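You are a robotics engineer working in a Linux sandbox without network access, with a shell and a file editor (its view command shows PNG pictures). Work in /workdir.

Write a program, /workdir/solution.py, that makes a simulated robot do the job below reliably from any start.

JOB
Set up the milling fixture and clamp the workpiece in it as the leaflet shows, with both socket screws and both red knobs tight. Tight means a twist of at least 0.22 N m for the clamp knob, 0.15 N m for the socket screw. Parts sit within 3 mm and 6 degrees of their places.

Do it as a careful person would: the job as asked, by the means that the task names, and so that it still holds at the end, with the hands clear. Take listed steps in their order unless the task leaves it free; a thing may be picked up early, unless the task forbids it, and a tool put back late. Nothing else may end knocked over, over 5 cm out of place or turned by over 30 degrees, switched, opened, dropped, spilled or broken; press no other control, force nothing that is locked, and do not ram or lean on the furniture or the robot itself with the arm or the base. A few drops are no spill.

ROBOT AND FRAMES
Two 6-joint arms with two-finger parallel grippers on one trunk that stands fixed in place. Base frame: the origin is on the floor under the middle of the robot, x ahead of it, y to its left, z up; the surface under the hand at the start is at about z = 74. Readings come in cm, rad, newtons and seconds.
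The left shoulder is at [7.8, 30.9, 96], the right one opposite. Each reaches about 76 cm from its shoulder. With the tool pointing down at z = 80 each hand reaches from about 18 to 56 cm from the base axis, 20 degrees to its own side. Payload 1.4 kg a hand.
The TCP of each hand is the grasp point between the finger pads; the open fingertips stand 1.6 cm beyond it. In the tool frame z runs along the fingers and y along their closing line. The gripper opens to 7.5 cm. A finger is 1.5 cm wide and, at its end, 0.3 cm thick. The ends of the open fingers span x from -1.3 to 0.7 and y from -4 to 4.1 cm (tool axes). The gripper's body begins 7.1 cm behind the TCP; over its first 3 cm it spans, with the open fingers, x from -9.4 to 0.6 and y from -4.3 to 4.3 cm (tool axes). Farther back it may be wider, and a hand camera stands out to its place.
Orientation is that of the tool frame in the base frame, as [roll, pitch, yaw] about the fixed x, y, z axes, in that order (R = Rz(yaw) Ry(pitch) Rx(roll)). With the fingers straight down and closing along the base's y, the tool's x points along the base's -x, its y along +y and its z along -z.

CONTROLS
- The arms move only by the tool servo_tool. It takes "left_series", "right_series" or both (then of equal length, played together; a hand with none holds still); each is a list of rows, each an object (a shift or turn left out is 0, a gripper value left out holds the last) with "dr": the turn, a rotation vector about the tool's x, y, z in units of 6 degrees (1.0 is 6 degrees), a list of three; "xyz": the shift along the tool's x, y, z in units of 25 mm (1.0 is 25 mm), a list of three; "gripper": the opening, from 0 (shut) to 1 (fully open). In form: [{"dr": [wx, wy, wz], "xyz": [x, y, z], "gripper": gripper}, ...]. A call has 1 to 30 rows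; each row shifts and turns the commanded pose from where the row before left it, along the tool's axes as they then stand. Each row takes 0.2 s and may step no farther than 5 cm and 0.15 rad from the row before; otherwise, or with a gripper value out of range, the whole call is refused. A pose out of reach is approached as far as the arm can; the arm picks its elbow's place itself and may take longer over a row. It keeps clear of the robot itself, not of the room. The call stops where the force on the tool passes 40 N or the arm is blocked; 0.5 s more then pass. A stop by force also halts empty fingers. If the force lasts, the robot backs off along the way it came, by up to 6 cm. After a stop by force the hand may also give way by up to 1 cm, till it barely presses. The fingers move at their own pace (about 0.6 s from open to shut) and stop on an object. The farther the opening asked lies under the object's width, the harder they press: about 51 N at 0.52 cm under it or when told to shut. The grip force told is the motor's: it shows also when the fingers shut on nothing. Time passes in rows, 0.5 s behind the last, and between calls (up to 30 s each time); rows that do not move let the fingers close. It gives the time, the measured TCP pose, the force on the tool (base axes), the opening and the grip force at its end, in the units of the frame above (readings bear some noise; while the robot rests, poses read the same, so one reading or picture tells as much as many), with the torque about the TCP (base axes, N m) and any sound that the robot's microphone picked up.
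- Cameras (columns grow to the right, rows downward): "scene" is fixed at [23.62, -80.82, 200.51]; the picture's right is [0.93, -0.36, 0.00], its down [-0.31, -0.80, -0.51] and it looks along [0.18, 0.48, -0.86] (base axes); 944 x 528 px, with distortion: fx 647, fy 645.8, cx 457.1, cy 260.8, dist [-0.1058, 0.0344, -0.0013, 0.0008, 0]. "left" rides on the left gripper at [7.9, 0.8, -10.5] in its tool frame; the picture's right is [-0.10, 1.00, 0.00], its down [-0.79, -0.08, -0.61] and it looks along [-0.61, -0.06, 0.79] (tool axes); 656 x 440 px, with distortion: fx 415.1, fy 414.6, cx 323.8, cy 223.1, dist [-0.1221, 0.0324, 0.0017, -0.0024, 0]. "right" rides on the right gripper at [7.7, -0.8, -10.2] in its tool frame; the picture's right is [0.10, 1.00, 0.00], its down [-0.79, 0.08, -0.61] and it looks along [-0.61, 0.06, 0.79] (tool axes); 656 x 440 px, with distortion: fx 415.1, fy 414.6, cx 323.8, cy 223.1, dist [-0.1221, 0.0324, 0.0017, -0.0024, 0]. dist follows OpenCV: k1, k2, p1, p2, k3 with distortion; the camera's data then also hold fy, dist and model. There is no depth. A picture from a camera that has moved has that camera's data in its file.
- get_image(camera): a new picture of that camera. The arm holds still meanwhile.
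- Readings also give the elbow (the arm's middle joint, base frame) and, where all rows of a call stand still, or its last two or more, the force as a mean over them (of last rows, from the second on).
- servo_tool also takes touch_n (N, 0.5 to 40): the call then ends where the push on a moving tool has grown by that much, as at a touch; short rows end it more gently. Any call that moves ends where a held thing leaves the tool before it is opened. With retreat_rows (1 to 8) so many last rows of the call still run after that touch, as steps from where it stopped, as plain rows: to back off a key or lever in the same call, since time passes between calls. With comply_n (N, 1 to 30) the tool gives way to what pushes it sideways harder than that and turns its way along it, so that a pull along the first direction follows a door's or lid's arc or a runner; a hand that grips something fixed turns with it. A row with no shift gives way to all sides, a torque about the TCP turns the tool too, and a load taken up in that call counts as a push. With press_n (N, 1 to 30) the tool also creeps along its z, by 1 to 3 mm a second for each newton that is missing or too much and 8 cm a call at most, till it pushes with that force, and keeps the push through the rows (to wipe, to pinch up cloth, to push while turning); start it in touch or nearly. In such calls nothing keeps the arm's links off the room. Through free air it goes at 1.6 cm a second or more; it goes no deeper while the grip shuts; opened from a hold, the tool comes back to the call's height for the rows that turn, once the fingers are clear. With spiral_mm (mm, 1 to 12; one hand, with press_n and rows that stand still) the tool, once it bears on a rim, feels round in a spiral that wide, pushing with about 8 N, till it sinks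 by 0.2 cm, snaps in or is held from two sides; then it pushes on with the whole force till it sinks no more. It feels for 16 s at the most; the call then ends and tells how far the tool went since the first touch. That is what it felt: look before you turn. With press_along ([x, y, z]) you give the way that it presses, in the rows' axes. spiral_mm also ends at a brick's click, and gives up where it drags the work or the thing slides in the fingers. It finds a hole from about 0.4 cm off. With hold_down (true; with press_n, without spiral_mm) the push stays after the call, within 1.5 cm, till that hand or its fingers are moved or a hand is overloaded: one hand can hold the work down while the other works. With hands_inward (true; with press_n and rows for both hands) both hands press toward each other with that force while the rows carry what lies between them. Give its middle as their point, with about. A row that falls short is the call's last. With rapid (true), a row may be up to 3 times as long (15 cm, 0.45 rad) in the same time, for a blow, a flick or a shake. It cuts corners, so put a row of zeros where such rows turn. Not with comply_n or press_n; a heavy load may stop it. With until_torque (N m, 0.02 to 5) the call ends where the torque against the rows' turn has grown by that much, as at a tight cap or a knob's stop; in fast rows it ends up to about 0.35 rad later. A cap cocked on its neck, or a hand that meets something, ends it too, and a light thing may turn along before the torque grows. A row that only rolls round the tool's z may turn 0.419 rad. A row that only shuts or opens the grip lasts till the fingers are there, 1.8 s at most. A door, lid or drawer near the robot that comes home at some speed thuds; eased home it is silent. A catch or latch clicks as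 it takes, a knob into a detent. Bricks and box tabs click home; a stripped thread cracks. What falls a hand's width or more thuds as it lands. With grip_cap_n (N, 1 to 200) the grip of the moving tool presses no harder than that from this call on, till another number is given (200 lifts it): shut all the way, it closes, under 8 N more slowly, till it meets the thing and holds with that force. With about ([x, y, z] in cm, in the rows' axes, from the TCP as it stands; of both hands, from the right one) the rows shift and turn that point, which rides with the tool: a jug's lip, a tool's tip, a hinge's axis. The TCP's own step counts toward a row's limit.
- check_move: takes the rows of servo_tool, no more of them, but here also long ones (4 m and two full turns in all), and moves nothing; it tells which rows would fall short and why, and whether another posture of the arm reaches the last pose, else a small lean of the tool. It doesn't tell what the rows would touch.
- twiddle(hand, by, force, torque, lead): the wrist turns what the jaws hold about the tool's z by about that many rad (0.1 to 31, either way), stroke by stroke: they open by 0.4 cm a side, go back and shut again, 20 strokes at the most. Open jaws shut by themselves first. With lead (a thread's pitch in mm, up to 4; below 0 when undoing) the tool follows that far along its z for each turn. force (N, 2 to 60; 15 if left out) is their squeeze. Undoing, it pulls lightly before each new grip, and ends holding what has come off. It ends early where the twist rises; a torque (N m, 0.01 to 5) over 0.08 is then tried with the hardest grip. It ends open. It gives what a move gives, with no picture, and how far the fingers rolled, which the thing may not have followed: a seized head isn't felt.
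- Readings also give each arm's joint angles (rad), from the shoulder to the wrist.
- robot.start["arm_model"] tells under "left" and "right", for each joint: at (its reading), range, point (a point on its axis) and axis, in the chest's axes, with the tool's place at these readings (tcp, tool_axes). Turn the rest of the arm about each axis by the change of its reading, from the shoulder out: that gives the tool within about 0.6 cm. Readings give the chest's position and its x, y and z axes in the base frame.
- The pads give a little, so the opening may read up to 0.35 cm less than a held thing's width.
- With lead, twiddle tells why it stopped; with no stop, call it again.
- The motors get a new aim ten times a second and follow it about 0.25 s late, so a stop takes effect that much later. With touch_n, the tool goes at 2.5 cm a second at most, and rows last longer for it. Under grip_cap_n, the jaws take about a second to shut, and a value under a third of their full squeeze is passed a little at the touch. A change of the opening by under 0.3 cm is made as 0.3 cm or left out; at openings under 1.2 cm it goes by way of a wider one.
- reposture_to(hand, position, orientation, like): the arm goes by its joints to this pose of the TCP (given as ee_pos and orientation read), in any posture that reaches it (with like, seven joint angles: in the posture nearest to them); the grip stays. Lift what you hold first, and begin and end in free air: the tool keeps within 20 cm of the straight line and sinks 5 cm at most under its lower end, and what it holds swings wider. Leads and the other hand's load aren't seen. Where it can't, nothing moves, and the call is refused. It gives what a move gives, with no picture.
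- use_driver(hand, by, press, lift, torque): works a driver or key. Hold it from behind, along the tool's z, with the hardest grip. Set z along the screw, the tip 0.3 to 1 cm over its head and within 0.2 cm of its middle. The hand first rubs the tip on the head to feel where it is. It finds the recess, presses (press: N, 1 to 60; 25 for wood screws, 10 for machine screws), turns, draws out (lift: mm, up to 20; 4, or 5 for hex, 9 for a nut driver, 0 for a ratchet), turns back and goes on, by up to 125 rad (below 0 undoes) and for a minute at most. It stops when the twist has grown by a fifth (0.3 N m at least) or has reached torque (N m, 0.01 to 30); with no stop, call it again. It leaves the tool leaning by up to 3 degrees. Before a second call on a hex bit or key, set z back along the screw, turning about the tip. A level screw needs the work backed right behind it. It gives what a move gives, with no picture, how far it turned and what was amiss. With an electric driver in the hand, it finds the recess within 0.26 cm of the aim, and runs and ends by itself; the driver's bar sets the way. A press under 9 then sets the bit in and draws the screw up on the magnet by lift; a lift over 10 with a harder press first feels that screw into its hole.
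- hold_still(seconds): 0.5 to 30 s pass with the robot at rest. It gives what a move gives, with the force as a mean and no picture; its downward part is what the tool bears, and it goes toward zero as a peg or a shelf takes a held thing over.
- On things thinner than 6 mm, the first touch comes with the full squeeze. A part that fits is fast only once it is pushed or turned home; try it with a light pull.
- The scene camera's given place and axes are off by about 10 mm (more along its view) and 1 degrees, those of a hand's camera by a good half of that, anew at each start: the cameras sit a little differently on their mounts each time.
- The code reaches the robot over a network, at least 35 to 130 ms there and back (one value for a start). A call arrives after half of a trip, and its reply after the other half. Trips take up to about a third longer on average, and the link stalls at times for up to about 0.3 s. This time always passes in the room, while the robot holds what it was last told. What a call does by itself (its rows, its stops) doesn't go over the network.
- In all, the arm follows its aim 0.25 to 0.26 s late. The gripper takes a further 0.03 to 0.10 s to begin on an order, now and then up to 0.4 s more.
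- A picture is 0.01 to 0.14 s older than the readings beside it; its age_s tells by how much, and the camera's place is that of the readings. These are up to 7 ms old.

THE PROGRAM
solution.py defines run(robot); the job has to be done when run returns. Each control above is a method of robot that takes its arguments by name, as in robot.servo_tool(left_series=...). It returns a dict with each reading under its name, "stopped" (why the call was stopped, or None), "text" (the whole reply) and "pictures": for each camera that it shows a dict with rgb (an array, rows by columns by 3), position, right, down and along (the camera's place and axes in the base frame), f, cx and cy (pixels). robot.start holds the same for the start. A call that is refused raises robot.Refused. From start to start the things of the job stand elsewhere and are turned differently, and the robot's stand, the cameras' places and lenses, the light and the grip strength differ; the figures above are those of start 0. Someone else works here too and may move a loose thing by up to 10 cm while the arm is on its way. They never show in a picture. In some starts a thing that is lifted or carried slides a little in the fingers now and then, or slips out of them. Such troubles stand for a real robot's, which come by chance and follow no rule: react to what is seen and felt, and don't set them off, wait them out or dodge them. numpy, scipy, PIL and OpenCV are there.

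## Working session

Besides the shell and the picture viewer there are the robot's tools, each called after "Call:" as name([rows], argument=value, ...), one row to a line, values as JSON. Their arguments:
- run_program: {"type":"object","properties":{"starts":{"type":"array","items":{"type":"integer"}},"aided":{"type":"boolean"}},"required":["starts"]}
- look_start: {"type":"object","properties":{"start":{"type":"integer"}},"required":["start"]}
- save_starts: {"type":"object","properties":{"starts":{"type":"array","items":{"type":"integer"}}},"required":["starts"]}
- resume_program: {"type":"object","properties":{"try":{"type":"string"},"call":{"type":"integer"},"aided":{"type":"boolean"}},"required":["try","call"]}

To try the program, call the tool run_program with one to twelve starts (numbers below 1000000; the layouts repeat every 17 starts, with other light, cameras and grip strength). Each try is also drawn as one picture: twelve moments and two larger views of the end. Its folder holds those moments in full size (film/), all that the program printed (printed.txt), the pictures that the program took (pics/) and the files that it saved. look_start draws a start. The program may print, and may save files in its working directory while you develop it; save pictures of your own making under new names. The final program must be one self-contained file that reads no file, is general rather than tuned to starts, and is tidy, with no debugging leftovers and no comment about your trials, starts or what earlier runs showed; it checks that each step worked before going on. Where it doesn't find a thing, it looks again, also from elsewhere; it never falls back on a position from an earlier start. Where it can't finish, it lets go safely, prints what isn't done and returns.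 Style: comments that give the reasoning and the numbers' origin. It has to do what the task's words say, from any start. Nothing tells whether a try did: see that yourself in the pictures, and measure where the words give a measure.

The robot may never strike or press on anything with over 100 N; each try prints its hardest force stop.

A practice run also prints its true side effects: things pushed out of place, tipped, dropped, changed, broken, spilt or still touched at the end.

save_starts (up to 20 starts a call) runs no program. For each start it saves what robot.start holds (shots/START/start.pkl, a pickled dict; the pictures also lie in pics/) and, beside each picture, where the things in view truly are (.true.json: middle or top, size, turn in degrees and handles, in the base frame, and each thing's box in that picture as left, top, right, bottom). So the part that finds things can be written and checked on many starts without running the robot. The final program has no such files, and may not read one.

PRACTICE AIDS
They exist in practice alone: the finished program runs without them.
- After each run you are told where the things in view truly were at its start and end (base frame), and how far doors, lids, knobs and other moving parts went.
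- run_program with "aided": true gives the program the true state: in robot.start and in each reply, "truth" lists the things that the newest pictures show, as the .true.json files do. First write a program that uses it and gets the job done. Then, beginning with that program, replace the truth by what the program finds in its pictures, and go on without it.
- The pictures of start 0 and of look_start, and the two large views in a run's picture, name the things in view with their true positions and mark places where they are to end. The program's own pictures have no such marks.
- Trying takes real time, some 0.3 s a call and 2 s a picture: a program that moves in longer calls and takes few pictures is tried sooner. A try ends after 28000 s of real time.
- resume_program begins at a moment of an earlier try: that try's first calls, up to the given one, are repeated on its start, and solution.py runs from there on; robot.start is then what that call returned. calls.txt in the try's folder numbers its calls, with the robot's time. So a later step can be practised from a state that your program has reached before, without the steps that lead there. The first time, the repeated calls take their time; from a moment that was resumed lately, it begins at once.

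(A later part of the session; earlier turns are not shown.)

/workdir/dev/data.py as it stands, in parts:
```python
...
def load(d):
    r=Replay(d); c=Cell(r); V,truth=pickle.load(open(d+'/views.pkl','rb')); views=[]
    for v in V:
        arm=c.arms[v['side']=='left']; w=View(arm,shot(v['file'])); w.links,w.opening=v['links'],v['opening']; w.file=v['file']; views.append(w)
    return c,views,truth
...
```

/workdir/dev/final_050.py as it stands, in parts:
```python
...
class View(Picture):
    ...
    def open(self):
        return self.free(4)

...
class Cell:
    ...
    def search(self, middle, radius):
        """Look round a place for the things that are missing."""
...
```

Call:
run_program(starts=[119,120,121,122,123,124,125,126,127,128])

```text
start 119: the program ran to its end; ended at 3057 s after 1806 calls; force stops 0; side effects: none; picture: runs/050_start119/film.png
truly, at the start (base frame, cm): rest button middle [55.9, 19.1, 75.2], turned -86.0 degrees; rest button middle [43.6, 13.3, 75.2], turned -178.0 degrees; shoulder pin middle [61.1, 23.4, 75.9], turned 106.0 degrees; shoulder pin middle [54.6, 13.1, 75.9], turned 173.0 degrees; heel post middle [32.3, 36.1, 76.1], turned 127.0 degrees; heel post middle [37.0, 10.3, 76.1], turned -26.0 degrees; tooling ball middle [62.5, 30.4, 76.1], turned -54.0 degrees; aluminum workpiece middle [62.9, 9.9, 74.9], turned -131.0 degrees; strap clamp middle [31.6, -9.9, 74.6], turned 115.0 degrees; thick washer middle [56.5, -53.5, 74.4], turned 152.0 degrees; strap clamp middle [34.8, -43.6, 74.6], turned 113.0 degrees; thick washer middle [65.0, -24.7, 74.4], turned -133.0 degrees; setting block middle [46.4, -29.9, 74.8], turned 67.0 degrees; clamp knob middle [36.5, -22.0, 75.2], turned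 49.0 degrees; clamp knob middle [44.1, -41.9, 75.2], turned -138.0 degrees; socket screw middle [37.9, -29.3, 74.5], turned -153.0 degrees
truly, at the end (base frame, cm): shoulder pin middle [48.2, -1.2, 76.7], turned 129.0 degrees; heel post middle [46.7, -15.8, 76.9], turned -37.0 degrees; tooling ball middle [53.3, -10.8, 76.9], turned -98.0 degrees; aluminum workpiece middle [46.7, -5.0, 78.1], turned 90.0 degrees; strap clamp middle [46.8, 3.0, 79.6], turned 90.0 degrees; thick washer middle [46.7, 2.8, 80.6], turned -134.0 degrees; strap clamp middle [46.7, -13.0, 79.6], turned -91.0 degrees; thick washer middle [46.6, -12.8, 80.6], turned -74.0 degrees; setting block middle [53.3, -0.4, 76.8], turned 87.0 degrees; clamp knob middle [46.7, -12.8, 82.2], turned -27.0 degrees; clamp knob middle [46.7, 2.8, 82.2], turned -155.0 degrees; socket screw middle [53.3, 1.4, 76.9], turned -108.0 degrees; socket screw middle [53.3, -2.2, 76.9], turned 144.0 degrees; yellow hex key middle [55.2, -42.8, 79.5], turned 2.0 degrees
The fixture is set up and the workpiece is clamped.

start 120: the program ran to its end; ended at 3257 s after 1755 calls; force stops 1, the hardest at 40 N; side effects: none; picture: runs/050_start120/film.png
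truly, at the start (base frame, cm): rest button middle [48.1, 43.6, 75.2], turned 163.0 degrees; rest button middle [50.8, 52.1, 75.2], turned -52.0 degrees; shoulder pin middle [59.5, 23.9, 75.9], turned -45.0 degrees; shoulder pin middle [36.4, 21.4, 75.9], turned -6.0 degrees; heel post middle [53.0, 33.4, 76.1], turned -62.0 degrees; heel post middle [32.5, 18.8, 76.1], turned 40.0 degrees; tooling ball middle [59.8, 10.3, 76.1], turned -5.0 degrees; aluminum workpiece middle [68.3, 36.8, 74.9], turned -128.0 degrees; strap clamp middle [35.1, 0.0, 74.6], turned -11.0 degrees; thick washer middle [47.4, -29.9, 74.4], turned -118.0 degrees; strap clamp middle [41.4, -12.9, 74.6], turned 136.0 degrees; thick washer middle [47.0, -36.1, 74.4], turned -166.0 degrees; setting block middle [39.5, 9.6, 74.8], turned -101.0 degrees; clamp knob middle [31.4, -29.1, 75.2], turned -1.0 degrees; clamp knob middle [36.8, -23.2, 75.2], turned 19.0 degrees; socket screw middle [68.0, -35.8, 74.5], turned -28.0 degrees
truly, at the end (base frame, cm): shoulder pin middle [48.2, 8.8, 76.7], turned -97.0 degrees; heel post middle [46.7, -5.8, 76.9], turned -152.0 degrees; tooling ball middle [53.3, -0.8, 76.9], turned -5.0 degrees; aluminum workpiece middle [46.7, 5.0, 78.1], turned 90.0 degrees; strap clamp middle [46.7, 12.9, 79.6], turned 90.0 degrees; thick washer middle [46.7, 12.8, 80.6], turned -41.0 degrees; strap clamp middle [46.7, -2.9, 79.6], turned -90.0 degrees; thick washer middle [46.6, -2.8, 80.6], turned -166.0 degrees; setting block middle [53.4, 9.6, 76.8], turned -90.0 degrees; clamp knob middle [46.7, -2.8, 82.2], turned 103.0 degrees; clamp knob middle [46.7, 12.8, 82.2], turned -31.0 degrees; socket screw middle [53.3, 7.8, 76.9], turned -117.0 degrees; socket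 screw middle [53.3, 11.4, 76.9], turned 34.0 degrees; plug block middle [36.5, 36.6, 75.0], turned -107.0 degrees
The fixture is set up and the workpiece is clamped.

start 121: the program ran to its end; ended at 2575 s after 1400 calls; force stops 0; side effects: none; picture: runs/050_start121/film.png
truly, at the start (base frame, cm): rest button middle [44.9, 10.5, 75.2], turned 15.0 degrees; rest button middle [49.3, 12.3, 75.2], turned 18.0 degrees; shoulder pin middle [27.0, -6.5, 75.9], turned 65.0 degrees; shoulder pin middle [52.5, 3.0, 75.9], turned 97.0 degrees; heel post middle [58.2, 0.6, 76.1], turned 33.0 degrees; heel post middle [44.4, 5.2, 76.1], turned -66.0 degrees; tooling ball middle [42.6, 20.0, 76.1], turned -49.0 degrees; aluminum workpiece middle [55.3, 25.3, 74.9], turned -112.0 degrees; strap clamp middle [29.7, -23.7, 74.6], turned -20.0 degrees; thick washer middle [48.3, -65.5, 74.4], turned 173.0 degrees; strap clamp middle [27.1, -46.3, 74.6], turned -66.0 degrees; thick washer middle [34.8, -48.2, 74.4], turned 97.0 degrees; setting block middle [55.4, -7.1, 74.8], turned 59.0 degrees; clamp knob middle [48.2, -58.8, 75.2], turned -27.0 degrees; clamp knob middle [66.3, -30.7, 75.2], turned -147.0 degrees; socket screw middle [54.9, -19.2, 74.5], turned -41.0 degrees
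truly, at the end (base frame, cm): shoulder pin middle [43.2, -11.2, 76.7], turned 5.0 degrees; heel post middle [41.7, -25.8, 76.9], turned 78.0 degrees; tooling ball middle [48.3, -20.8, 76.9], turned -49.0 degrees; aluminum workpiece middle [41.7, -15.0, 78.1], turned 90.0 degrees; strap clamp middle [41.7, -23.1, 79.6], turned -90.0 degrees; strap clamp middle [41.7, -7.0, 79.6], turned 89.0 degrees; thick washer middle [41.7, -7.2, 80.6], turned -173.0 degrees; setting block middle [48.2, -10.4, 76.8], turned 90.0 degrees; clamp knob middle [41.7, -7.2, 82.2], turned 93.0 degrees; clamp knob middle [41.7, -22.8, 82.2], turned -80.0 degrees; socket screw middle [48.3, -12.2, 76.9], turned -72.0 degrees; socket screw middle [48.3, -8.6, 76.9], turned 99.0 degrees; yellow hex key middle [42.0, -50.4, 79.5], turned 2.0 degrees; key block middle [41.8, -45.4, 75.5], turned -88.0 degrees
The fixture is set up and the workpiece is clamped.

start 122: the program ran to its end; ended at 3757 s after 2135 calls; force stops 1, the hardest at 40 N; side effects: none; picture: runs/050_start122/film.png
truly, at the start (base frame, cm): rest button middle [56.8, 4.3, 75.8], turned -13.0 degrees; rest button middle [35.6, 21.2, 75.2], turned 28.0 degrees; shoulder pin middle [38.3, 7.1, 75.9], turned -81.0 degrees; shoulder pin middle [36.4, 2.6, 75.9], turned 80.0 degrees; heel post middle [60.3, 21.4, 76.1], turned -115.0 degrees; heel post middle [67.1, -11.4, 76.1], turned 176.0 degrees; tooling ball middle [52.9, 23.8, 76.1], turned 130.0 degrees; aluminum workpiece middle [73.6, 2.3, 74.9], turned 88.0 degrees; strap clamp middle [55.0, -38.4, 74.6], turned 92.0 degrees; thick washer middle [41.1, -25.8, 74.4], turned 74.0 degrees; strap clamp middle [69.8, -24.9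, 74.6], turned 150.0 degrees; thick washer middle [37.6, -52.1, 74.4], turned -111.0 degrees; setting block middle [43.5, -49.4, 74.8], turned -93.0 degrees; clamp knob middle [37.6, -40.8, 75.2], turned 124.0 degrees; clamp knob middle [50.2, -52.7, 75.2], turned 35.0 degrees; socket screw middle [56.8, -30.0, 74.5], turned 126.0 degrees
truly, at the end (base frame, cm): shoulder pin middle [53.2, -6.2, 76.7], turned 51.0 degrees; heel post middle [51.7, 0.8, 76.9], turned 170.0 degrees; heel post middle [51.7, -20.8, 76.9], turned 174.0 degrees; tooling ball middle [58.3, -15.8, 76.9], turned 84.0 degrees; aluminum workpiece middle [51.7, -10.0, 78.1], turned 90.0 degrees; strap clamp middle [51.7, -2.0, 79.6], turned 90.0 degrees; thick washer middle [51.6, -17.8, 80.6], turned 28.0 degrees; strap clamp middle [51.7, -17.9, 79.6], turned -90.0 degrees; thick washer middle [51.7, -2.2, 80.6], turned -98.0 degrees; setting block middle [58.3, -5.3, 76.8], turned -91.0 degrees; clamp knob middle [51.7, -17.8, 82.2], turned 146.0 degrees; clamp knob middle [51.7, -2.2, 82.2], turned 39.0 degrees; socket screw middle [58.3, -7.2, 76.9], turned -147.0 degrees; socket screw middle [58.3, -3.6, 76.9], turned -137.0 degrees
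The fixture is set up and the workpiece is clamped.

start 123: the program ran to its end; ended at 2468 s after 1359 calls; force stops 0; side effects: none; picture: runs/050_start123/film.png
truly, at the start (base frame, cm): rest button middle [61.3, 13.2, 75.2], turned 100.0 degrees; rest button middle [24.0, 21.3, 75.2], turned 17.0 degrees; shoulder pin middle [33.3, 5.3, 75.9], turned 175.0 degrees; shoulder pin middle [52.3, 21.8, 75.9], turned -83.0 degrees; heel post middle [29.3, 5.6, 76.1], turned 91.0 degrees; heel post middle [24.0, 4.1, 76.1], turned -130.0 degrees; tooling ball middle [26.4, 0.5, 76.1], turned 107.0 degrees; aluminum workpiece middle [51.4, 12.2, 74.9], turned -47.0 degrees; strap clamp middle [26.7, -8.2, 74.6], turned -78.0 degrees; thick washer middle [58.9, -23.0, 74.4], turned -52.0 degrees; strap clamp middle [37.0, -62.4, 74.6], turned 28.0 degrees; thick washer middle [42.5, -39.0, 74.4], turned 105.0 degrees; setting block middle [44.0, -29.3, 74.8], turned 10.0 degrees; clamp knob middle [30.2, -47.4, 75.2], turned 160.0 degrees; clamp knob middle [27.7, -23.8, 75.2], turned 19.0 degrees; socket screw middle [46.0, -53.1, 74.5], turned -29.0 degrees
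truly, at the end (base frame, cm): shoulder pin middle [43.2, -6.2, 76.7], turned 113.0 degrees; shoulder pin middle [40.2, -13.8, 76.7], turned -129.0 degrees; heel post middle [41.7, -20.8, 76.9], turned -177.0 degrees; tooling ball middle [48.3, -15.8, 76.9], turned 30.0 degrees; aluminum workpiece middle [41.7, -10.0, 78.1], turned -90.0 degrees; strap clamp middle [41.6, -18.0, 79.6], turned -90.0 degrees; thick washer middle [41.7, -17.8, 80.6], turned -81.0 degrees; strap clamp middle [41.7, -1.9, 79.6], turned 90.0 degrees; thick washer middle [41.8, -2.2, 80.6], turned 104.0 degrees; setting block middle [48.2, -5.4, 76.8], turned 90.0 degrees; clamp knob middle [41.7, -2.2, 82.2], turned 117.0 degrees; clamp knob middle [41.7, -17.8, 82.2], turned 37.0 degrees; socket screw middle [48.3, -3.6, 76.9], turned -107.0 degrees; socket screw middle [48.3, -7.2, 76.9], turned -174.0 degrees
The fixture is set up and the workpiece is clamped.

start 124: the program ran to its end; ended at 3093 s after 1714 calls; force stops 0; side effects: none; picture: runs/050_start124/film.png
truly, at the start (base frame, cm): rest button middle [31.6, 6.8, 75.2], turned 179.0 degrees; rest button middle [31.4, -19.8, 75.2], turned 24.0 degrees; shoulder pin middle [30.1, 2.6, 75.9], turned -107.0 degrees; shoulder pin middle [39.3, 36.7, 75.9], turned -80.0 degrees; heel post middle [46.4, 13.0, 76.1], turned 105.0 degrees; heel post middle [33.3, 11.6, 76.1], turned 69.0 degrees; tooling ball middle [58.9, -3.8, 76.1], turned 54.0 degrees; aluminum workpiece middle [54.6, 17.3, 74.9], turned -116.0 degrees; strap clamp middle [61.5, -31.5, 74.6], turned -46.0 degrees; thick washer middle [33.8, -48.8, 74.4], turned -158.0 degrees; strap clamp middle [39.6, -26.5, 74.6],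 turned -83.0 degrees; thick washer middle [28.3, -30.7, 74.4], turned 7.0 degrees; setting block middle [29.5, -41.1, 74.8], turned 98.0 degrees; clamp knob middle [41.9, -48.2, 75.2], turned 105.0 degrees; clamp knob middle [39.5, -35.4, 75.2], turned 40.0 degrees; socket screw middle [29.2, -11.0, 74.5], turned 175.0 degrees
truly, at the end (base frame, cm): shoulder pin middle [43.2, -1.2, 76.7], turned -136.0 degrees; shoulder pin middle [40.2, -8.8, 76.7], turned 159.0 degrees; heel post middle [41.7, 5.8, 76.9], turned 14.0 degrees; heel post middle [41.7, -15.8, 76.9], turned 99.0 degrees; tooling ball middle [48.3, -10.8, 76.9], turned 55.0 degrees; aluminum workpiece middle [41.7, -5.0, 78.1], turned 90.0 degrees; strap clamp middle [41.7, -13.0, 79.6], turned -91.0 degrees; thick washer middle [41.7, 2.8, 80.6], turned -32.0 degrees; strap clamp middle [41.7, 3.1, 79.6], turned 90.0 degrees; thick washer middle [41.6, -12.8, 80.6], turned -52.0 degrees; setting block middle [48.4, -0.4, 76.8], turned -91.0 degrees; clamp knob middle [41.7, 2.8, 82.2], turned -157.0 degrees; clamp knob middle [41.7, -12.8, 82.2], turned 97.0 degrees; socket screw middle [48.3, 1.4, 76.9], turned -173.0 degrees; socket screw middle [48.3, -2.2, 76.9], turned -99.0 degrees; yellow hex key middle [50.2, -35.6, 79.5], turned -7.0 degrees
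The fixture is set up and the workpiece is clamped.

start 125: the program ran to its end; ended at 2937 s after 1735 calls; force stops 0; side effects: none; picture: runs/050_start125/film.png
truly, at the start (base frame, cm): rest button middle [52.3, 26.7, 75.2], turned -98.0 degrees; rest button middle [34.6, 35.2, 75.2], turned -111.0 degrees; shoulder pin middle [58.7, 26.7, 75.9], turned 33.0 degrees; shoulder pin middle [40.2, -0.6, 75.9], turned -42.0 degrees; heel post middle [63.6, 5.0, 74.8], turned 85.0 degrees; heel post middle [57.4, 36.3, 76.1], turned 25.0 degrees; tooling ball middle [36.7, 29.4, 76.1], turned 116.0 degrees; aluminum workpiece middle [67.6, 14.1, 74.9], turned 172.0 degrees; strap clamp middle [40.7, -44.0, 74.6], turned -12.0 degrees; thick washer middle [42.5, -23.3, 74.4], turned 142.0 degrees; strap clamp middle [34.6, -10.9, 74.6], turned 76.0 degrees; thick washer middle [49.5, -46.2, 74.4], turned -63.0 degrees; setting block middle [72.4, -33.7, 74.8], turned 35.0 degrees; clamp knob middle [42.1, -10.7, 75.2], turned -9.0 degrees; clamp knob middle [39.1, -30.9, 75.2], turned 108.0 degrees; socket screw middle [49.9, -23.9, 74.5], turned -88.0 degrees
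truly, at the end (base frame, cm): rest button middle [52.3, 26.7, 75.2], turned -98.0 degrees; rest button middle [34.6, 35.2, 75.2], turned -111.0 degrees; shoulder pin middle [53.2, -1.2, 76.7], turned -30.0 degrees; shoulder pin middle [56.2, -0.5, 76.8], turned -12.0 degrees; heel post middle [63.6, 5.0, 74.8], turned 85.0 degrees; heel post middle [57.4, 36.3, 76.1], turned 25.0 degrees; tooling ball middle [36.7, 29.4, 76.1], turned 116.0 degrees; aluminum workpiece middle [67.6, 14.1, 74.9], turned 172.0 degrees; strap clamp middle [40.7, -44.0, 74.6], turned -12.0 degrees; thick washer middle [42.4, -23.2, 74.4], turned 142.0 degrees; strap clamp middle [34.6, -10.9, 74.6], turned 76.0 degrees; thick washer middle [49.5, -46.2, 74.4], turned -63.0 degrees; setting block middle [58.3, -0.5, 76.8], turned 90.0 degrees; clamp knob middle [42.1, -10.7, 75.2], turned -9.0 degrees; clamp knob middle [39.1, -30.9, 75.2], turned 108.0 degrees; socket screw middle [58.3, 1.4, 76.9], turned -124.0 degrees
Giving up: the shoulder pin is not found
Not done: fit the shoulder pin, fit the rest button, fit the rest button, fit the tooling ball, fit the heel post, fit the heel post, fit the workpiece, fit the strap clamp, fit the strap clamp, fit the washer, fit the washer, fit the clamp knob, fit the clamp knob

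start 126: the program ran to its end; ended at 3131 s after 1774 calls; force stops 0; side effects: none; picture: runs/050_start126/film.png
truly, at the start (base frame, cm): rest button middle [51.4, 29.3, 75.2], turned 86.0 degrees; rest button middle [59.6, 22.4, 75.2], turned 135.0 degrees; shoulder pin middle [33.3, 5.7, 75.9], turned -114.0 degrees; shoulder pin middle [32.1, 30.7, 75.9], turned -14.0 degrees; heel post middle [50.5, 24.7, 76.1], turned -106.0 degrees; heel post middle [38.0, 6.3, 76.1], turned -26.0 degrees; tooling ball middle [30.6, 22.5, 76.1], turned 44.0 degrees; aluminum workpiece middle [63.8, 13.6, 74.9], turned 54.0 degrees; strap clamp middle [34.8, -23.9, 74.6], turned 159.0 degrees; thick washer middle [45.2, -32.1, 74.4], turned -47.0 degrees; strap clamp middle [33.1, -32.7, 74.6], turned 0.0 degrees; thick washer middle [50.0, -53.5, 74.4], turned -105.0 degrees; setting block middle [36.5, -8.7, 74.8], turned 105.0 degrees; clamp knob middle [37.9, -42.2, 75.2], turned -172.0 degrees; clamp knob middle [39.1, -56.1, 75.2], turned 78.0 degrees; socket screw middle [47.9, -39.0, 74.5], turned 121.0 degrees
truly, at the end (base frame, cm): shoulder pin middle [48.2, -6.2, 76.7], turned -173.0 degrees; heel post middle [46.7, -20.8, 76.9], turned -80.0 degrees; tooling ball middle [53.3, -15.8, 76.9], turned 3.0 degrees; aluminum workpiece middle [46.7, -10.0, 78.1], turned -90.0 degrees; strap clamp middle [46.7, -18.0, 79.6], turned -90.0 degrees; thick washer middle [46.6, -17.8, 80.6], turned -79.0 degrees; strap clamp middle [46.7, -2.0, 79.6], turned 90.0 degrees; thick washer middle [46.7, -2.2, 80.6], turned -46.0 degrees; setting block middle [53.3, -5.3, 76.8], turned 89.0 degrees; clamp knob middle [46.7, -17.8, 82.2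], turned 136.0 degrees; clamp knob middle [46.7, -2.2, 82.2], turned 78.0 degrees; socket screw middle [53.3, -7.2, 76.9], turned -113.0 degrees; yellow hex key middle [56.3, -43.5, 79.5], turned 5.0 degrees
The fixture is set up and the workpiece is clamped.

start 127: the program ran to its end; ended at 3151 s after 1791 calls; force stops 0; side effects: none; picture: runs/050_start127/film.png
truly, at the start (base frame, cm): rest button middle [65.7, 5.4, 75.2], turned -114.0 degrees; rest button middle [66.8, 0.8, 75.2], turned 175.0 degrees; shoulder pin middle [32.9, -8.3, 75.9], turned 162.0 degrees; shoulder pin middle [30.7, 6.9, 75.9], turned -138.0 degrees; heel post middle [43.4, 1.3, 76.1], turned 155.0 degrees; heel post middle [57.8, 25.3, 76.1], turned 129.0 degrees; tooling ball middle [37.3, -6.5, 76.1], turned -36.0 degrees; aluminum workpiece middle [53.5, 16.4, 74.9], turned -64.0 degrees; strap clamp middle [35.5, -43.4, 74.6], turned 48.0 degrees; thick washer middle [55.5, -65.4, 74.4], turned -26.0 degrees; strap clamp middle [65.6, -28.4, 74.6], turned -110.0 degrees; thick washer middle [33.7, -35.4, 74.4], turned -56.0 degrees; setting block middle [47.0, -37.1, 74.8], turned 58.0 degrees; clamp knob middle [39.1, -31.3, 75.2], turned 174.0 degrees; clamp knob middle [37.5, -63.5, 75.2], turned 82.0 degrees; socket screw middle [30.3, -30.8, 74.5], turned -149.0 degrees
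truly, at the end (base frame, cm): rest button middle [45.2, -11.2, 76.0], turned -129.0 degrees; shoulder pin middle [48.2, -11.2, 76.7], turned -167.0 degrees; heel post middle [46.7, -4.2, 76.9], turned -160.0 degrees; heel post middle [46.7, -25.8, 76.9], turned -143.0 degrees; tooling ball middle [53.3, -20.8, 76.9], turned -5.0 degrees; aluminum workpiece middle [46.7, -15.0, 78.1], turned -90.0 degrees; strap clamp middle [46.6, -7.0, 79.6], turned 90.0 degrees; thick washer middle [46.6, -22.8, 80.6], turned -42.0 degrees; strap clamp middle [46.6, -23.0, 79.6], turned -90.0 degrees; thick washer middle [46.7, -7.2, 80.6], turned -87.0 degrees; setting block middle [53.2, -10.4, 76.8], turned 90.0 degrees; clamp knob middle [46.7, -22.8, 82.2], turned 113.0 degrees; clamp knob middle [46.7, -7.2, 82.2], turned 97.0 degrees; socket screw middle [53.3, -12.2, 76.9], turned 97.0 degrees; socket screw middle [53.3, -8.6, 76.9], turned 85.0 degrees; yellow hex key middle [57.8, -47.1, 79.5], turned 10.0 degrees
The fixture is set up and the workpiece is clamped.

start 128: the program ran to its end; ended at 3282 s after 1920 calls; force stops 0; side effects: none; picture: runs/050_start128/film.png
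truly, at the start (base frame, cm): rest button middle [44.1, 15.7, 75.2], turned -60.0 degrees; rest button middle [36.7, 0.1, 75.2], turned -71.0 degrees; shoulder pin middle [55.7, 22.1, 75.9], turned 135.0 degrees; shoulder pin middle [61.6, 10.7, 75.9], turned -131.0 degrees; heel post middle [36.9, 24.0, 76.1], turned 145.0 degrees; heel post middle [35.3, 30.4, 76.1], turned 138.0 degrees; tooling ball middle [35.8, 34.4, 76.1], turned -30.0 degrees; aluminum workpiece middle [66.5, 20.6, 74.9], turned 119.0 degrees; strap clamp middle [42.7, -20.5, 74.6], turned 158.0 degrees; thick washer middle [68.7, -11.8, 74.4], turned -102.0 degrees; strap clamp middle [38.2, 6.6, 74.6], turned -154.0 degrees; thick washer middle [49.3, -32.6, 74.4], turned -120.0 degrees; setting block middle [51.8, -20.1, 74.8], turned 166.0 degrees; clamp knob middle [36.4, -50.3, 75.2], turned 159.0 degrees; clamp knob middle [42.4, -11.6, 75.2], turned 87.0 degrees; socket screw middle [55.6, -53.5, 74.5], turned -103.0 degrees
truly, at the end (base frame, cm): shoulder pin middle [53.2, 3.8, 76.7], turned 89.0 degrees; heel post middle [51.7, 10.8, 76.9], turned 129.0 degrees; tooling ball middle [58.3, -5.8, 76.9], turned -134.0 degrees; aluminum workpiece middle [51.7, 0.0, 78.1], turned 89.0 degrees; strap clamp middle [51.7, -8.0, 79.6], turned -90.0 degrees; thick washer middle [51.6, -7.8, 80.6], turned -87.0 degrees; strap clamp middle [51.7, 8.0, 79.6], turned 90.0 degrees; thick washer middle [51.7, 7.8, 80.6], turned -31.0 degrees; setting block middle [58.3, 4.6, 76.8], turned 92.0 degrees; clamp knob middle [51.7, -7.8, 82.2], turned -149.0 degrees; clamp knob middle [51.7, 7.8, 82.2], turned 82.0 degrees; socket screw middle [58.3, 6.4, 76.9], turned 53.0 degrees; socket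 screw middle [58.3, 2.8, 76.9], turned -80.0 degrees; plug block middle [45.0, 30.0, 75.0], turned -90.0 degrees
The fixture is set up and the workpiece is clamped.
```

```bash
cd /workdir && cmp solution.py dev/final_050.py && echo same; cat runs/050_start125/printed.txt; ls runs/050_start125/pics | wc -l; wc -l runs/050_start125/calls.txt; cat dev/t63.py; cat dev/t64.py
```

```text
same
Giving up: the shoulder pin is not found
Not done: fit the shoulder pin, fit the rest button, fit the rest button, fit the tooling ball, fit the heel post, fit the heel post, fit the workpiece, fit the strap clamp, fit the strap clamp, fit the washer, fit the washer, fit the clamp knob, fit the clamp knob
514
1735 runs/050_start125/calls.txt
import sys,glob,cv2,numpy as np,re,json
run,a,b=sys.argv[1],int(sys.argv[2]),int(sys.argv[3]); step=int(sys.argv[4]) if len(sys.argv)>4 else 1
w=int(sys.argv[5]) if len(sys.argv)>5 else 328
fs=sorted((int(re.search(r'(\d+)_',f.split('/')[-1]).group(1)),f) for f in glob.glob(f'runs/{run}/pics/*.png'))
fs=[x for x in fs if a<=x[0]<=b][::step]
ims=[]
for n,f in fs:
    im=cv2.resize(cv2.imread(f),(w,int(w*440/656)),interpolation=cv2.INTER_AREA); cv2.putText(im,f.split('/')[-1][:-4],(4,16),0,.5,(0,255,255),2); ims.append(im)
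n=1640//w
while len(ims)%n: ims.append(ims[0]*0)
cv2.imwrite('v/a.png',np.vstack([np.hstack(ims[i:i+n]) for i in range(0,len(ims),n)])); print(len(fs))
"""t64.py RUN start:x:y ...  -> v/a.png: per start, plate seen from the hand cameras before the workpiece and at the end"""
import sys,glob,cv2,numpy as np,re,json
def proj(j,X):
    d=np.asarray(X,float)-j['position']; c=np.stack([d@j['right'],d@j['down'],d@j['along']],-1)
    return cv2.projectPoints(c.reshape(-1,1,3),np.zeros(3),np.zeros(3),np.array([[j['f'],0,j['cx']],[0,j['fy'],j['cy']],[0,0,1.]]),np.array(j['dist']))[0].reshape(-1,2),c[...,2]
rows=[]
for a in sys.argv[2:]:
    s,x,y=a.split(':'); x,y=float(x),float(y)
    fs=sorted((int(re.search(r'(\d+)_',f.split('/')[-1]).group(1)),f) for f in glob.glob(f'runs/{sys.argv[1]}_start{s}/pics/*.png'))
    info=[]
    for n,f in fs[len(fs)//2:]:
        j=json.load(open(f[:-4]+'.json')); u,z=proj(j,[[x,y,77]])
        if z[0]<3 or np.linalg.norm(np.array(j['position'])-[x,y,77])>40: continue
        im=cv2.imread(f); g=im.astype(float); m=((g[...,0]>2*g[...,2])&(g[...,0]>1.35*g[...,1])&(g[...,0]>40)).astype(np.uint8)
        k,_,st,c=cv2.connectedComponentsWithStats(m); A=st[1:,4]; c=c[1:]
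        pu,pz=proj(j,[[x,y+10.8,77.5],[x,y-10.8,77.5]])
        blue=[bool(len(c)) and bool(((np.linalg.norm(c-p,axis=1)<900/max(q,1))&(A*(q/415)**2>1.6)&(A*(q/415)**2<8)).any()) and abs(j['position'][2]-77)<30 for p,q in zip(pu,pz)]
        info.append((n,f,blue,u[0]))
    first=[min([i[0] for i in info if i[2][k]],default=10**6) for k in (0,1)]
    pick=[i for i in info if i[0]>=max(first)]
    pre=[i for i in info if i[0]>=min(first)][:1]+pick[:3]
    ims=[]
    for n,f,_,_ in pre:
        im=cv2.resize((255*(cv2.imread(f)/255.)**.75).astype(np.uint8),(410,275),interpolation=cv2.INTER_AREA); cv2.putText(im,f'{s} #{n}',(4,270),0,.6,(0,255,255),2); ims.append((n,im))
    rows.append(np.hstack([im for _,im in sorted(ims,key=lambda t:t[0])]))
cv2.imwrite('v/a.png',np.vstack(rows))
```

View /workdir/runs/050_start125/film.png

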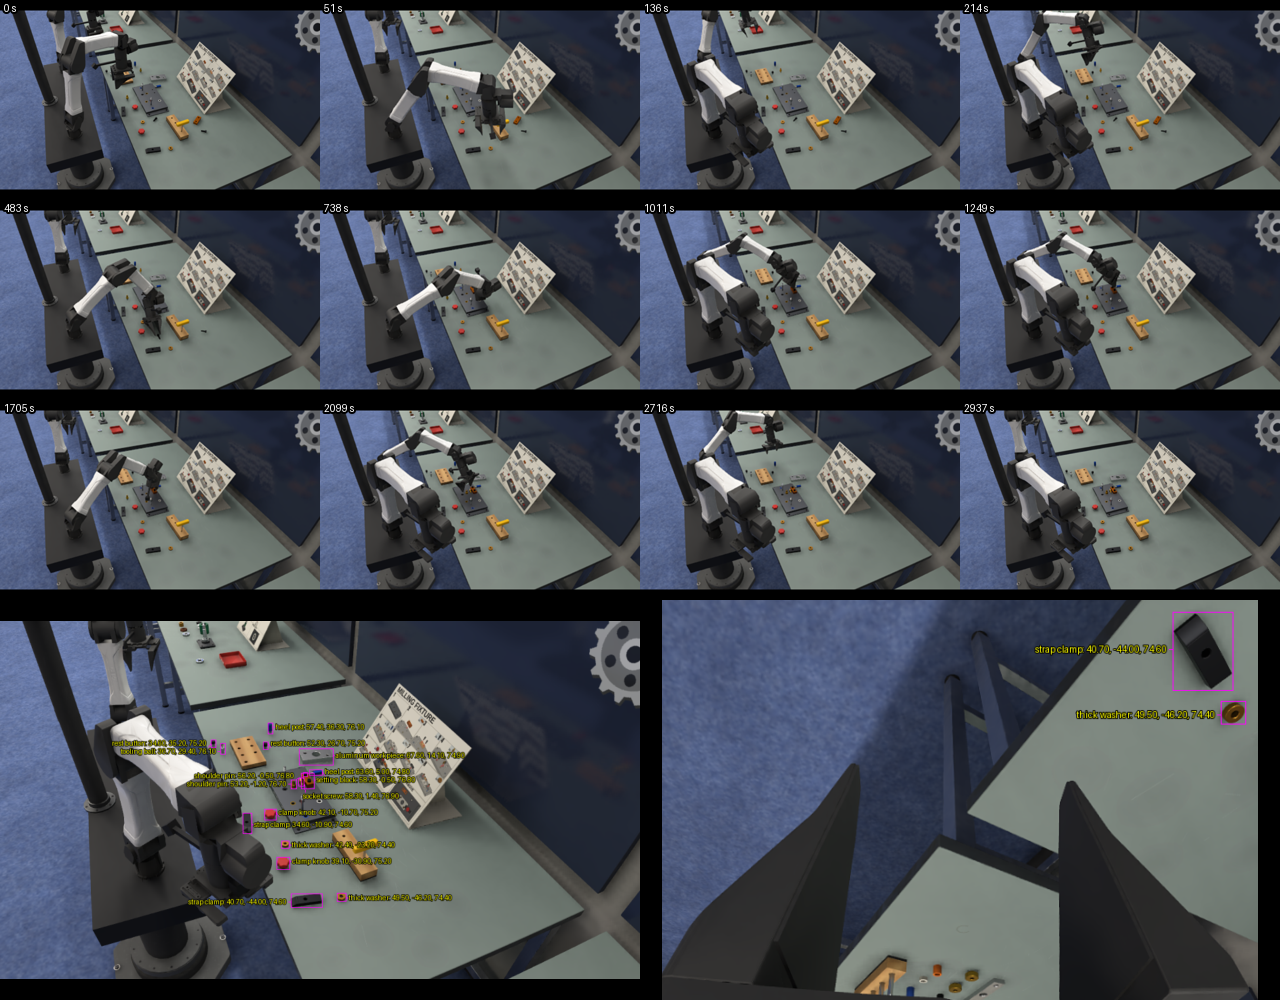

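```bash
cd /workdir
ls runs/050_start125/pics | grep png | sed -n '1p;$p'; python3 - <<'E'
import glob,json,re
fs=sorted((int(re.search(r'(\d+)_',f.split('/')[-1]).group(1)),f) for f in glob.glob('runs/050_start125/pics/*.json'))
for n,f in fs[150:]:
    j=json.load(open(f)); print(n,f.split('_')[-1][:-5],[round(x) for x in j['position']],end=' | ')
E
```

```text
000_left.png
930_right.png
1457 right [46, -38, 100] | 1460 right [50, -39, 101] | 1463 right [55, -39, 100] | 1466 right [39, -34, 103] | 1470 right [42, -24, 104] | 1473 right [52, -19, 96] | 1476 right [45, -15, 99] | 1481 left [42, 30, 102] | 1484 left [43, 30, 100] | 1487 left [34, 31, 103] | 1490 left [33, 30, 104] | 1494 left [43, 44, 101] | 1497 left [47, 43, 98] | 1500 left [47, 49, 98] | 1503 left [48, 37, 100] | 1506 left [39, 42, 101] | 1509 left [47, 34, 102] | 1512 left [53, 43, 97] | 1515 left [55, 36, 107] | 1520 left [47, 62, 99] | 1523 left [43, 42, 101] | 1526 left [47, 18, 100] | 1529 left [49, 11, 101] | 1533 left [34, -7, 101] | 1537 left [37, 6, 101] | 1540 left [44, 19, 100] | 1543 left [49, 25, 102] | 1546 left [52, 18, 102] | 1553 right [38, -11, 102] | 1556 right [38, -17, 102] | 1559 right [37, -16, 95] | 1563 right [40, -33, 102] | 1566 right [43, -24, 102] | 1569 right [47, -9, 101] | 1572 right [54, -24, 102] | 1576 right [54, -39, 99] | 1579 right [47, -47, 103] | 1583 right [41, -48, 103] | 1586 right [34, -54, 102] | 1589 right [24, -58, 104] | 1592 right [57, -28, 104] | 1596 right [45, -59, 101] | 1599 right [42, -13, 101] | 1602 right [46, -32, 99] | 1605 right [41, -38, 101] | 1608 right [47, -42, 101] | 1611 right [54, -41, 96] | 1615 right [60, -40, 96] | 1618 right [51, -15, 100] | 1621 right [51, -13, 101] | 1624 right [42, -3, 100] | 1627 right [36, -12, 102] | 1630 right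 [34, 16, 101] | 1636 left [41, 37, 101] | 1639 left [41, 20, 103] | 1642 left [49, 17, 103] | 1645 left [56, 33, 98] | 1648 left [53, 39, 94] | 1652 left [54, 12, 103] | 1655 left [26, 28, 103] | 1658 left [24, 38, 103] | 1661 left [38, 45, 102] | 1664 left [43, 51, 100] | 1667 left [44, 60, 99] | 1671 left [55, 44, 98] | 1675 left [53, 33, 100] | 1678 left [61, 45, 96] | 1681 left [40, 35, 102] | 1685 left [37, 35, 102] | 1688 left [40, 25, 102] | 1691 left [34, 23, 103] | 1694 left [42, 7, 99] | 1698 left [45, 13, 100] | 1701 left [51, 27, 100] | 1704 left [49, 9, 97] | 1707 left [45, 39, 103] | 1710 left [30, 45, 101] | 1713 left [44, 43, 100] | 1717 left [43, 49, 103] | 1720 left [43, 50, 103] | 1723 left [55, 39, 98] | 1726 left [58, 25, 97] | 1729 left [49, 18, 102] | 1732 left [43, 13, 104] | 1735 left [45, 27, 101] | 1738 left [41, 16, 101] | 1742 left [50, 36, 98] | 1745 left [46, 22, 99] | 1748 left [27, 49, 100] | 1753 right [21, -41, 104] | 1756 right [24, -53, 97] | 1759 right [34, -37, 104] | 1763 right [43, -48, 103] | 1766 right [53, -36, 99] | 1770 right [52, -36, 101] | 1773 right [46, -29, 99] | 1776 right [47, -18, 102] | 1779 right [25, -31, 102] | 1782 right [36, -35, 101] | 1785 right [45, -29, 100] | 1788 right [48, -37, 102] | 1792 right [50, -26, 100] | 1795 right [49, -38, 101] | 1798 right [55, -40, 101] | 1801 right [55, -15, 97] | 1804 right [43, -13, 102] | 1808 right [45, -71, 100] | 
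```

```bash
cd /workdir && python3 dev/t63.py 050_start125 1150 1480 1 328; python3 - <<'E'
import glob,json,re
fs=sorted((int(re.search(r'(\d+)_',f.split('/')[-1]).group(1)),f) for f in glob.glob('runs/050_start125/pics/*.json'))
for n,f in fs[:150]:
    j=json.load(open(f)); print(n,f.split('_')[-1][:-5][0],[round(x) for x in j['position']],end=' | ')
E
```

```text
72
0 l [20, 45, 109] | 0 r [23, -15, 109] | 0 s [14, -106, 165] | 11 r [17, -45, 109] | 15 r [16, -46, 108] | 19 r [38, -47, 107] | 22 r [36, -47, 107] | 26 r [50, -29, 108] | 31 r [43, -26, 103] | 35 r [37, -22, 109] | 38 r [53, -27, 106] | 42 r [42, -60, 104] | 46 r [36, -71, 104] | 50 r [29, -27, 108] | 55 r [39, -37, 108] | 58 r [37, -38, 104] | 62 r [37, -11, 108] | 66 r [47, -31, 106] | 70 r [15, -9, 106] | 75 r [27, 16, 99] | 79 r [35, -9, 104] | 83 r [22, -15, 101] | 86 r [36, -27, 103] | 92 l [38, 39, 109] | 96 l [36, 30, 108] | 99 l [42, 24, 109] | 103 l [41, 37, 108] | 106 l [41, 41, 111] | 110 l [43, 22, 107] | 114 l [40, 8, 108] | 118 l [31, -8, 109] | 122 l [37, 33, 111] | 125 l [33, 49, 110] | 129 l [44, 33, 109] | 133 l [54, 27, 106] | 137 l [51, 24, 101] | 140 l [31, 15, 102] | 144 l [24, 14, 100] | 147 l [23, 8, 99] | 151 l [25, -12, 99] | 155 l [28, -11, 100] | 158 l [29, 0, 99] | 162 l [38, 14, 106] | 165 l [35, 16, 99] | 174 r [69, -46, 88] | 186 r [66, -31, 91] | 190 r [56, -36, 98] | 194 r [46, -26, 102] | 197 r [48, -28, 99] | 200 r [43, -20, 101] | 203 r [46, -13, 100] | 210 r [57, -29, 83] | 224 r [36, -12, 81] | 238 r [22, 3, 83] | 248 r [45, -1, 83] | 259 r [45, 0, 82] | 261 r [45, 0, 82] | 269 r [47, 0, 91] | 275 r [43, -29, 88] | 287 r [48, -45, 86] | 298 r [48, -34, 93] | 309 r [46, -5, 86] | 313 r [47, -5, 86] | 325 r [46, -5, 83] | 345 r [46, -5, 83] | 365 r [46, -5, 83] |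 377 r [46, -5, 86] | 380 r [49, 10, 95] | 387 r [60, -48, 81] | 393 r [60, -49, 81] | 398 r [60, -48, 81] | 410 r [48, -56, 82] | 416 r [51, -51, 84] | 431 r [28, -5, 82] | 443 r [42, -18, 85] | 460 r [57, -6, 95] | 470 r [56, -6, 96] | 482 r [56, -5, 93] | 486 r [56, -5, 93] | 491 r [56, -5, 93] | 500 r [56, -5, 96] | 503 r [49, 6, 93] | 508 r [50, -12, 84] | 530 l [46, -1, 83] | 930 r [50, -12, 84] | 1204 r [28, -4, 87] | 1216 r [42, -2, 93] | 1220 r [40, -5, 89] | 1224 r [30, 2, 102] | 1227 r [36, -10, 99] | 1230 r [34, 7, 100] | 1234 r [45, -21, 100] | 1240 l [47, 28, 88] | 1255 l [48, 10, 85] | 1270 l [49, 10, 84] | 1277 l [49, 10, 87] | 1282 l [45, 11, 100] | 1285 l [46, 24, 104] | 1288 l [50, 35, 98] | 1291 l [54, 22, 101] | 1294 l [58, 46, 96] | 1297 l [49, 59, 97] | 1301 l [26, 60, 104] | 1304 l [40, 46, 102] | 1307 l [42, 27, 103] | 1310 l [41, 45, 101] | 1313 l [43, 28, 102] | 1316 l [47, 34, 101] | 1320 l [43, 19, 102] | 1323 l [33, 6, 102] | 1326 l [38, -5, 99] | 1329 l [41, -5, 104] | 1332 l [55, 16, 99] | 1335 l [51, 22, 101] | 1338 l [51, 38, 99] | 1342 l [21, 23, 102] | 1347 r [33, -49, 99] | 1350 r [40, -49, 100] | 1354 r [47, -39, 98] | 1358 r [44, -28, 101] | 1361 r [46, -29, 100] | 1364 r [48, -46, 101] | 1367 r [58, -38, 98] | 1370 r [53, -27, 101] | 1373 r [48, -12, 103] | 1376 r [30, -40, 103] | 1380 r [43, -31, 102] | 1383 r [48, -42, 103] | 1386 r [49, -30, 102] | 1389 r [52, -45, 101] | 1392 r [57, -31, 97] | 1395 r [57, -36, 101] | 1398 r [49, -32, 103] | 1402 r [41, -62, 102] | 1406 r [38, -64, 101] | 1409 r [37, -71, 100] | 1412 r [58, -48, 104] | 1415 r [53, -27, 101] | 1418 r [52, -40, 100] | 1421 r [48, -41, 100] | 1424 r [39, -54, 102] | 1428 r [31, -57, 99] | 1431 r [44, -38, 102] | 1435 r [38, -20, 101] | 1438 r [34, -19, 105] | 1441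 r [31, -4, 100] | 1444 r [43, -7, 100] | 1447 r [30, 3, 103] | 1451 r [32, 2, 100] | 1454 r [50, -24, 97] | 
```

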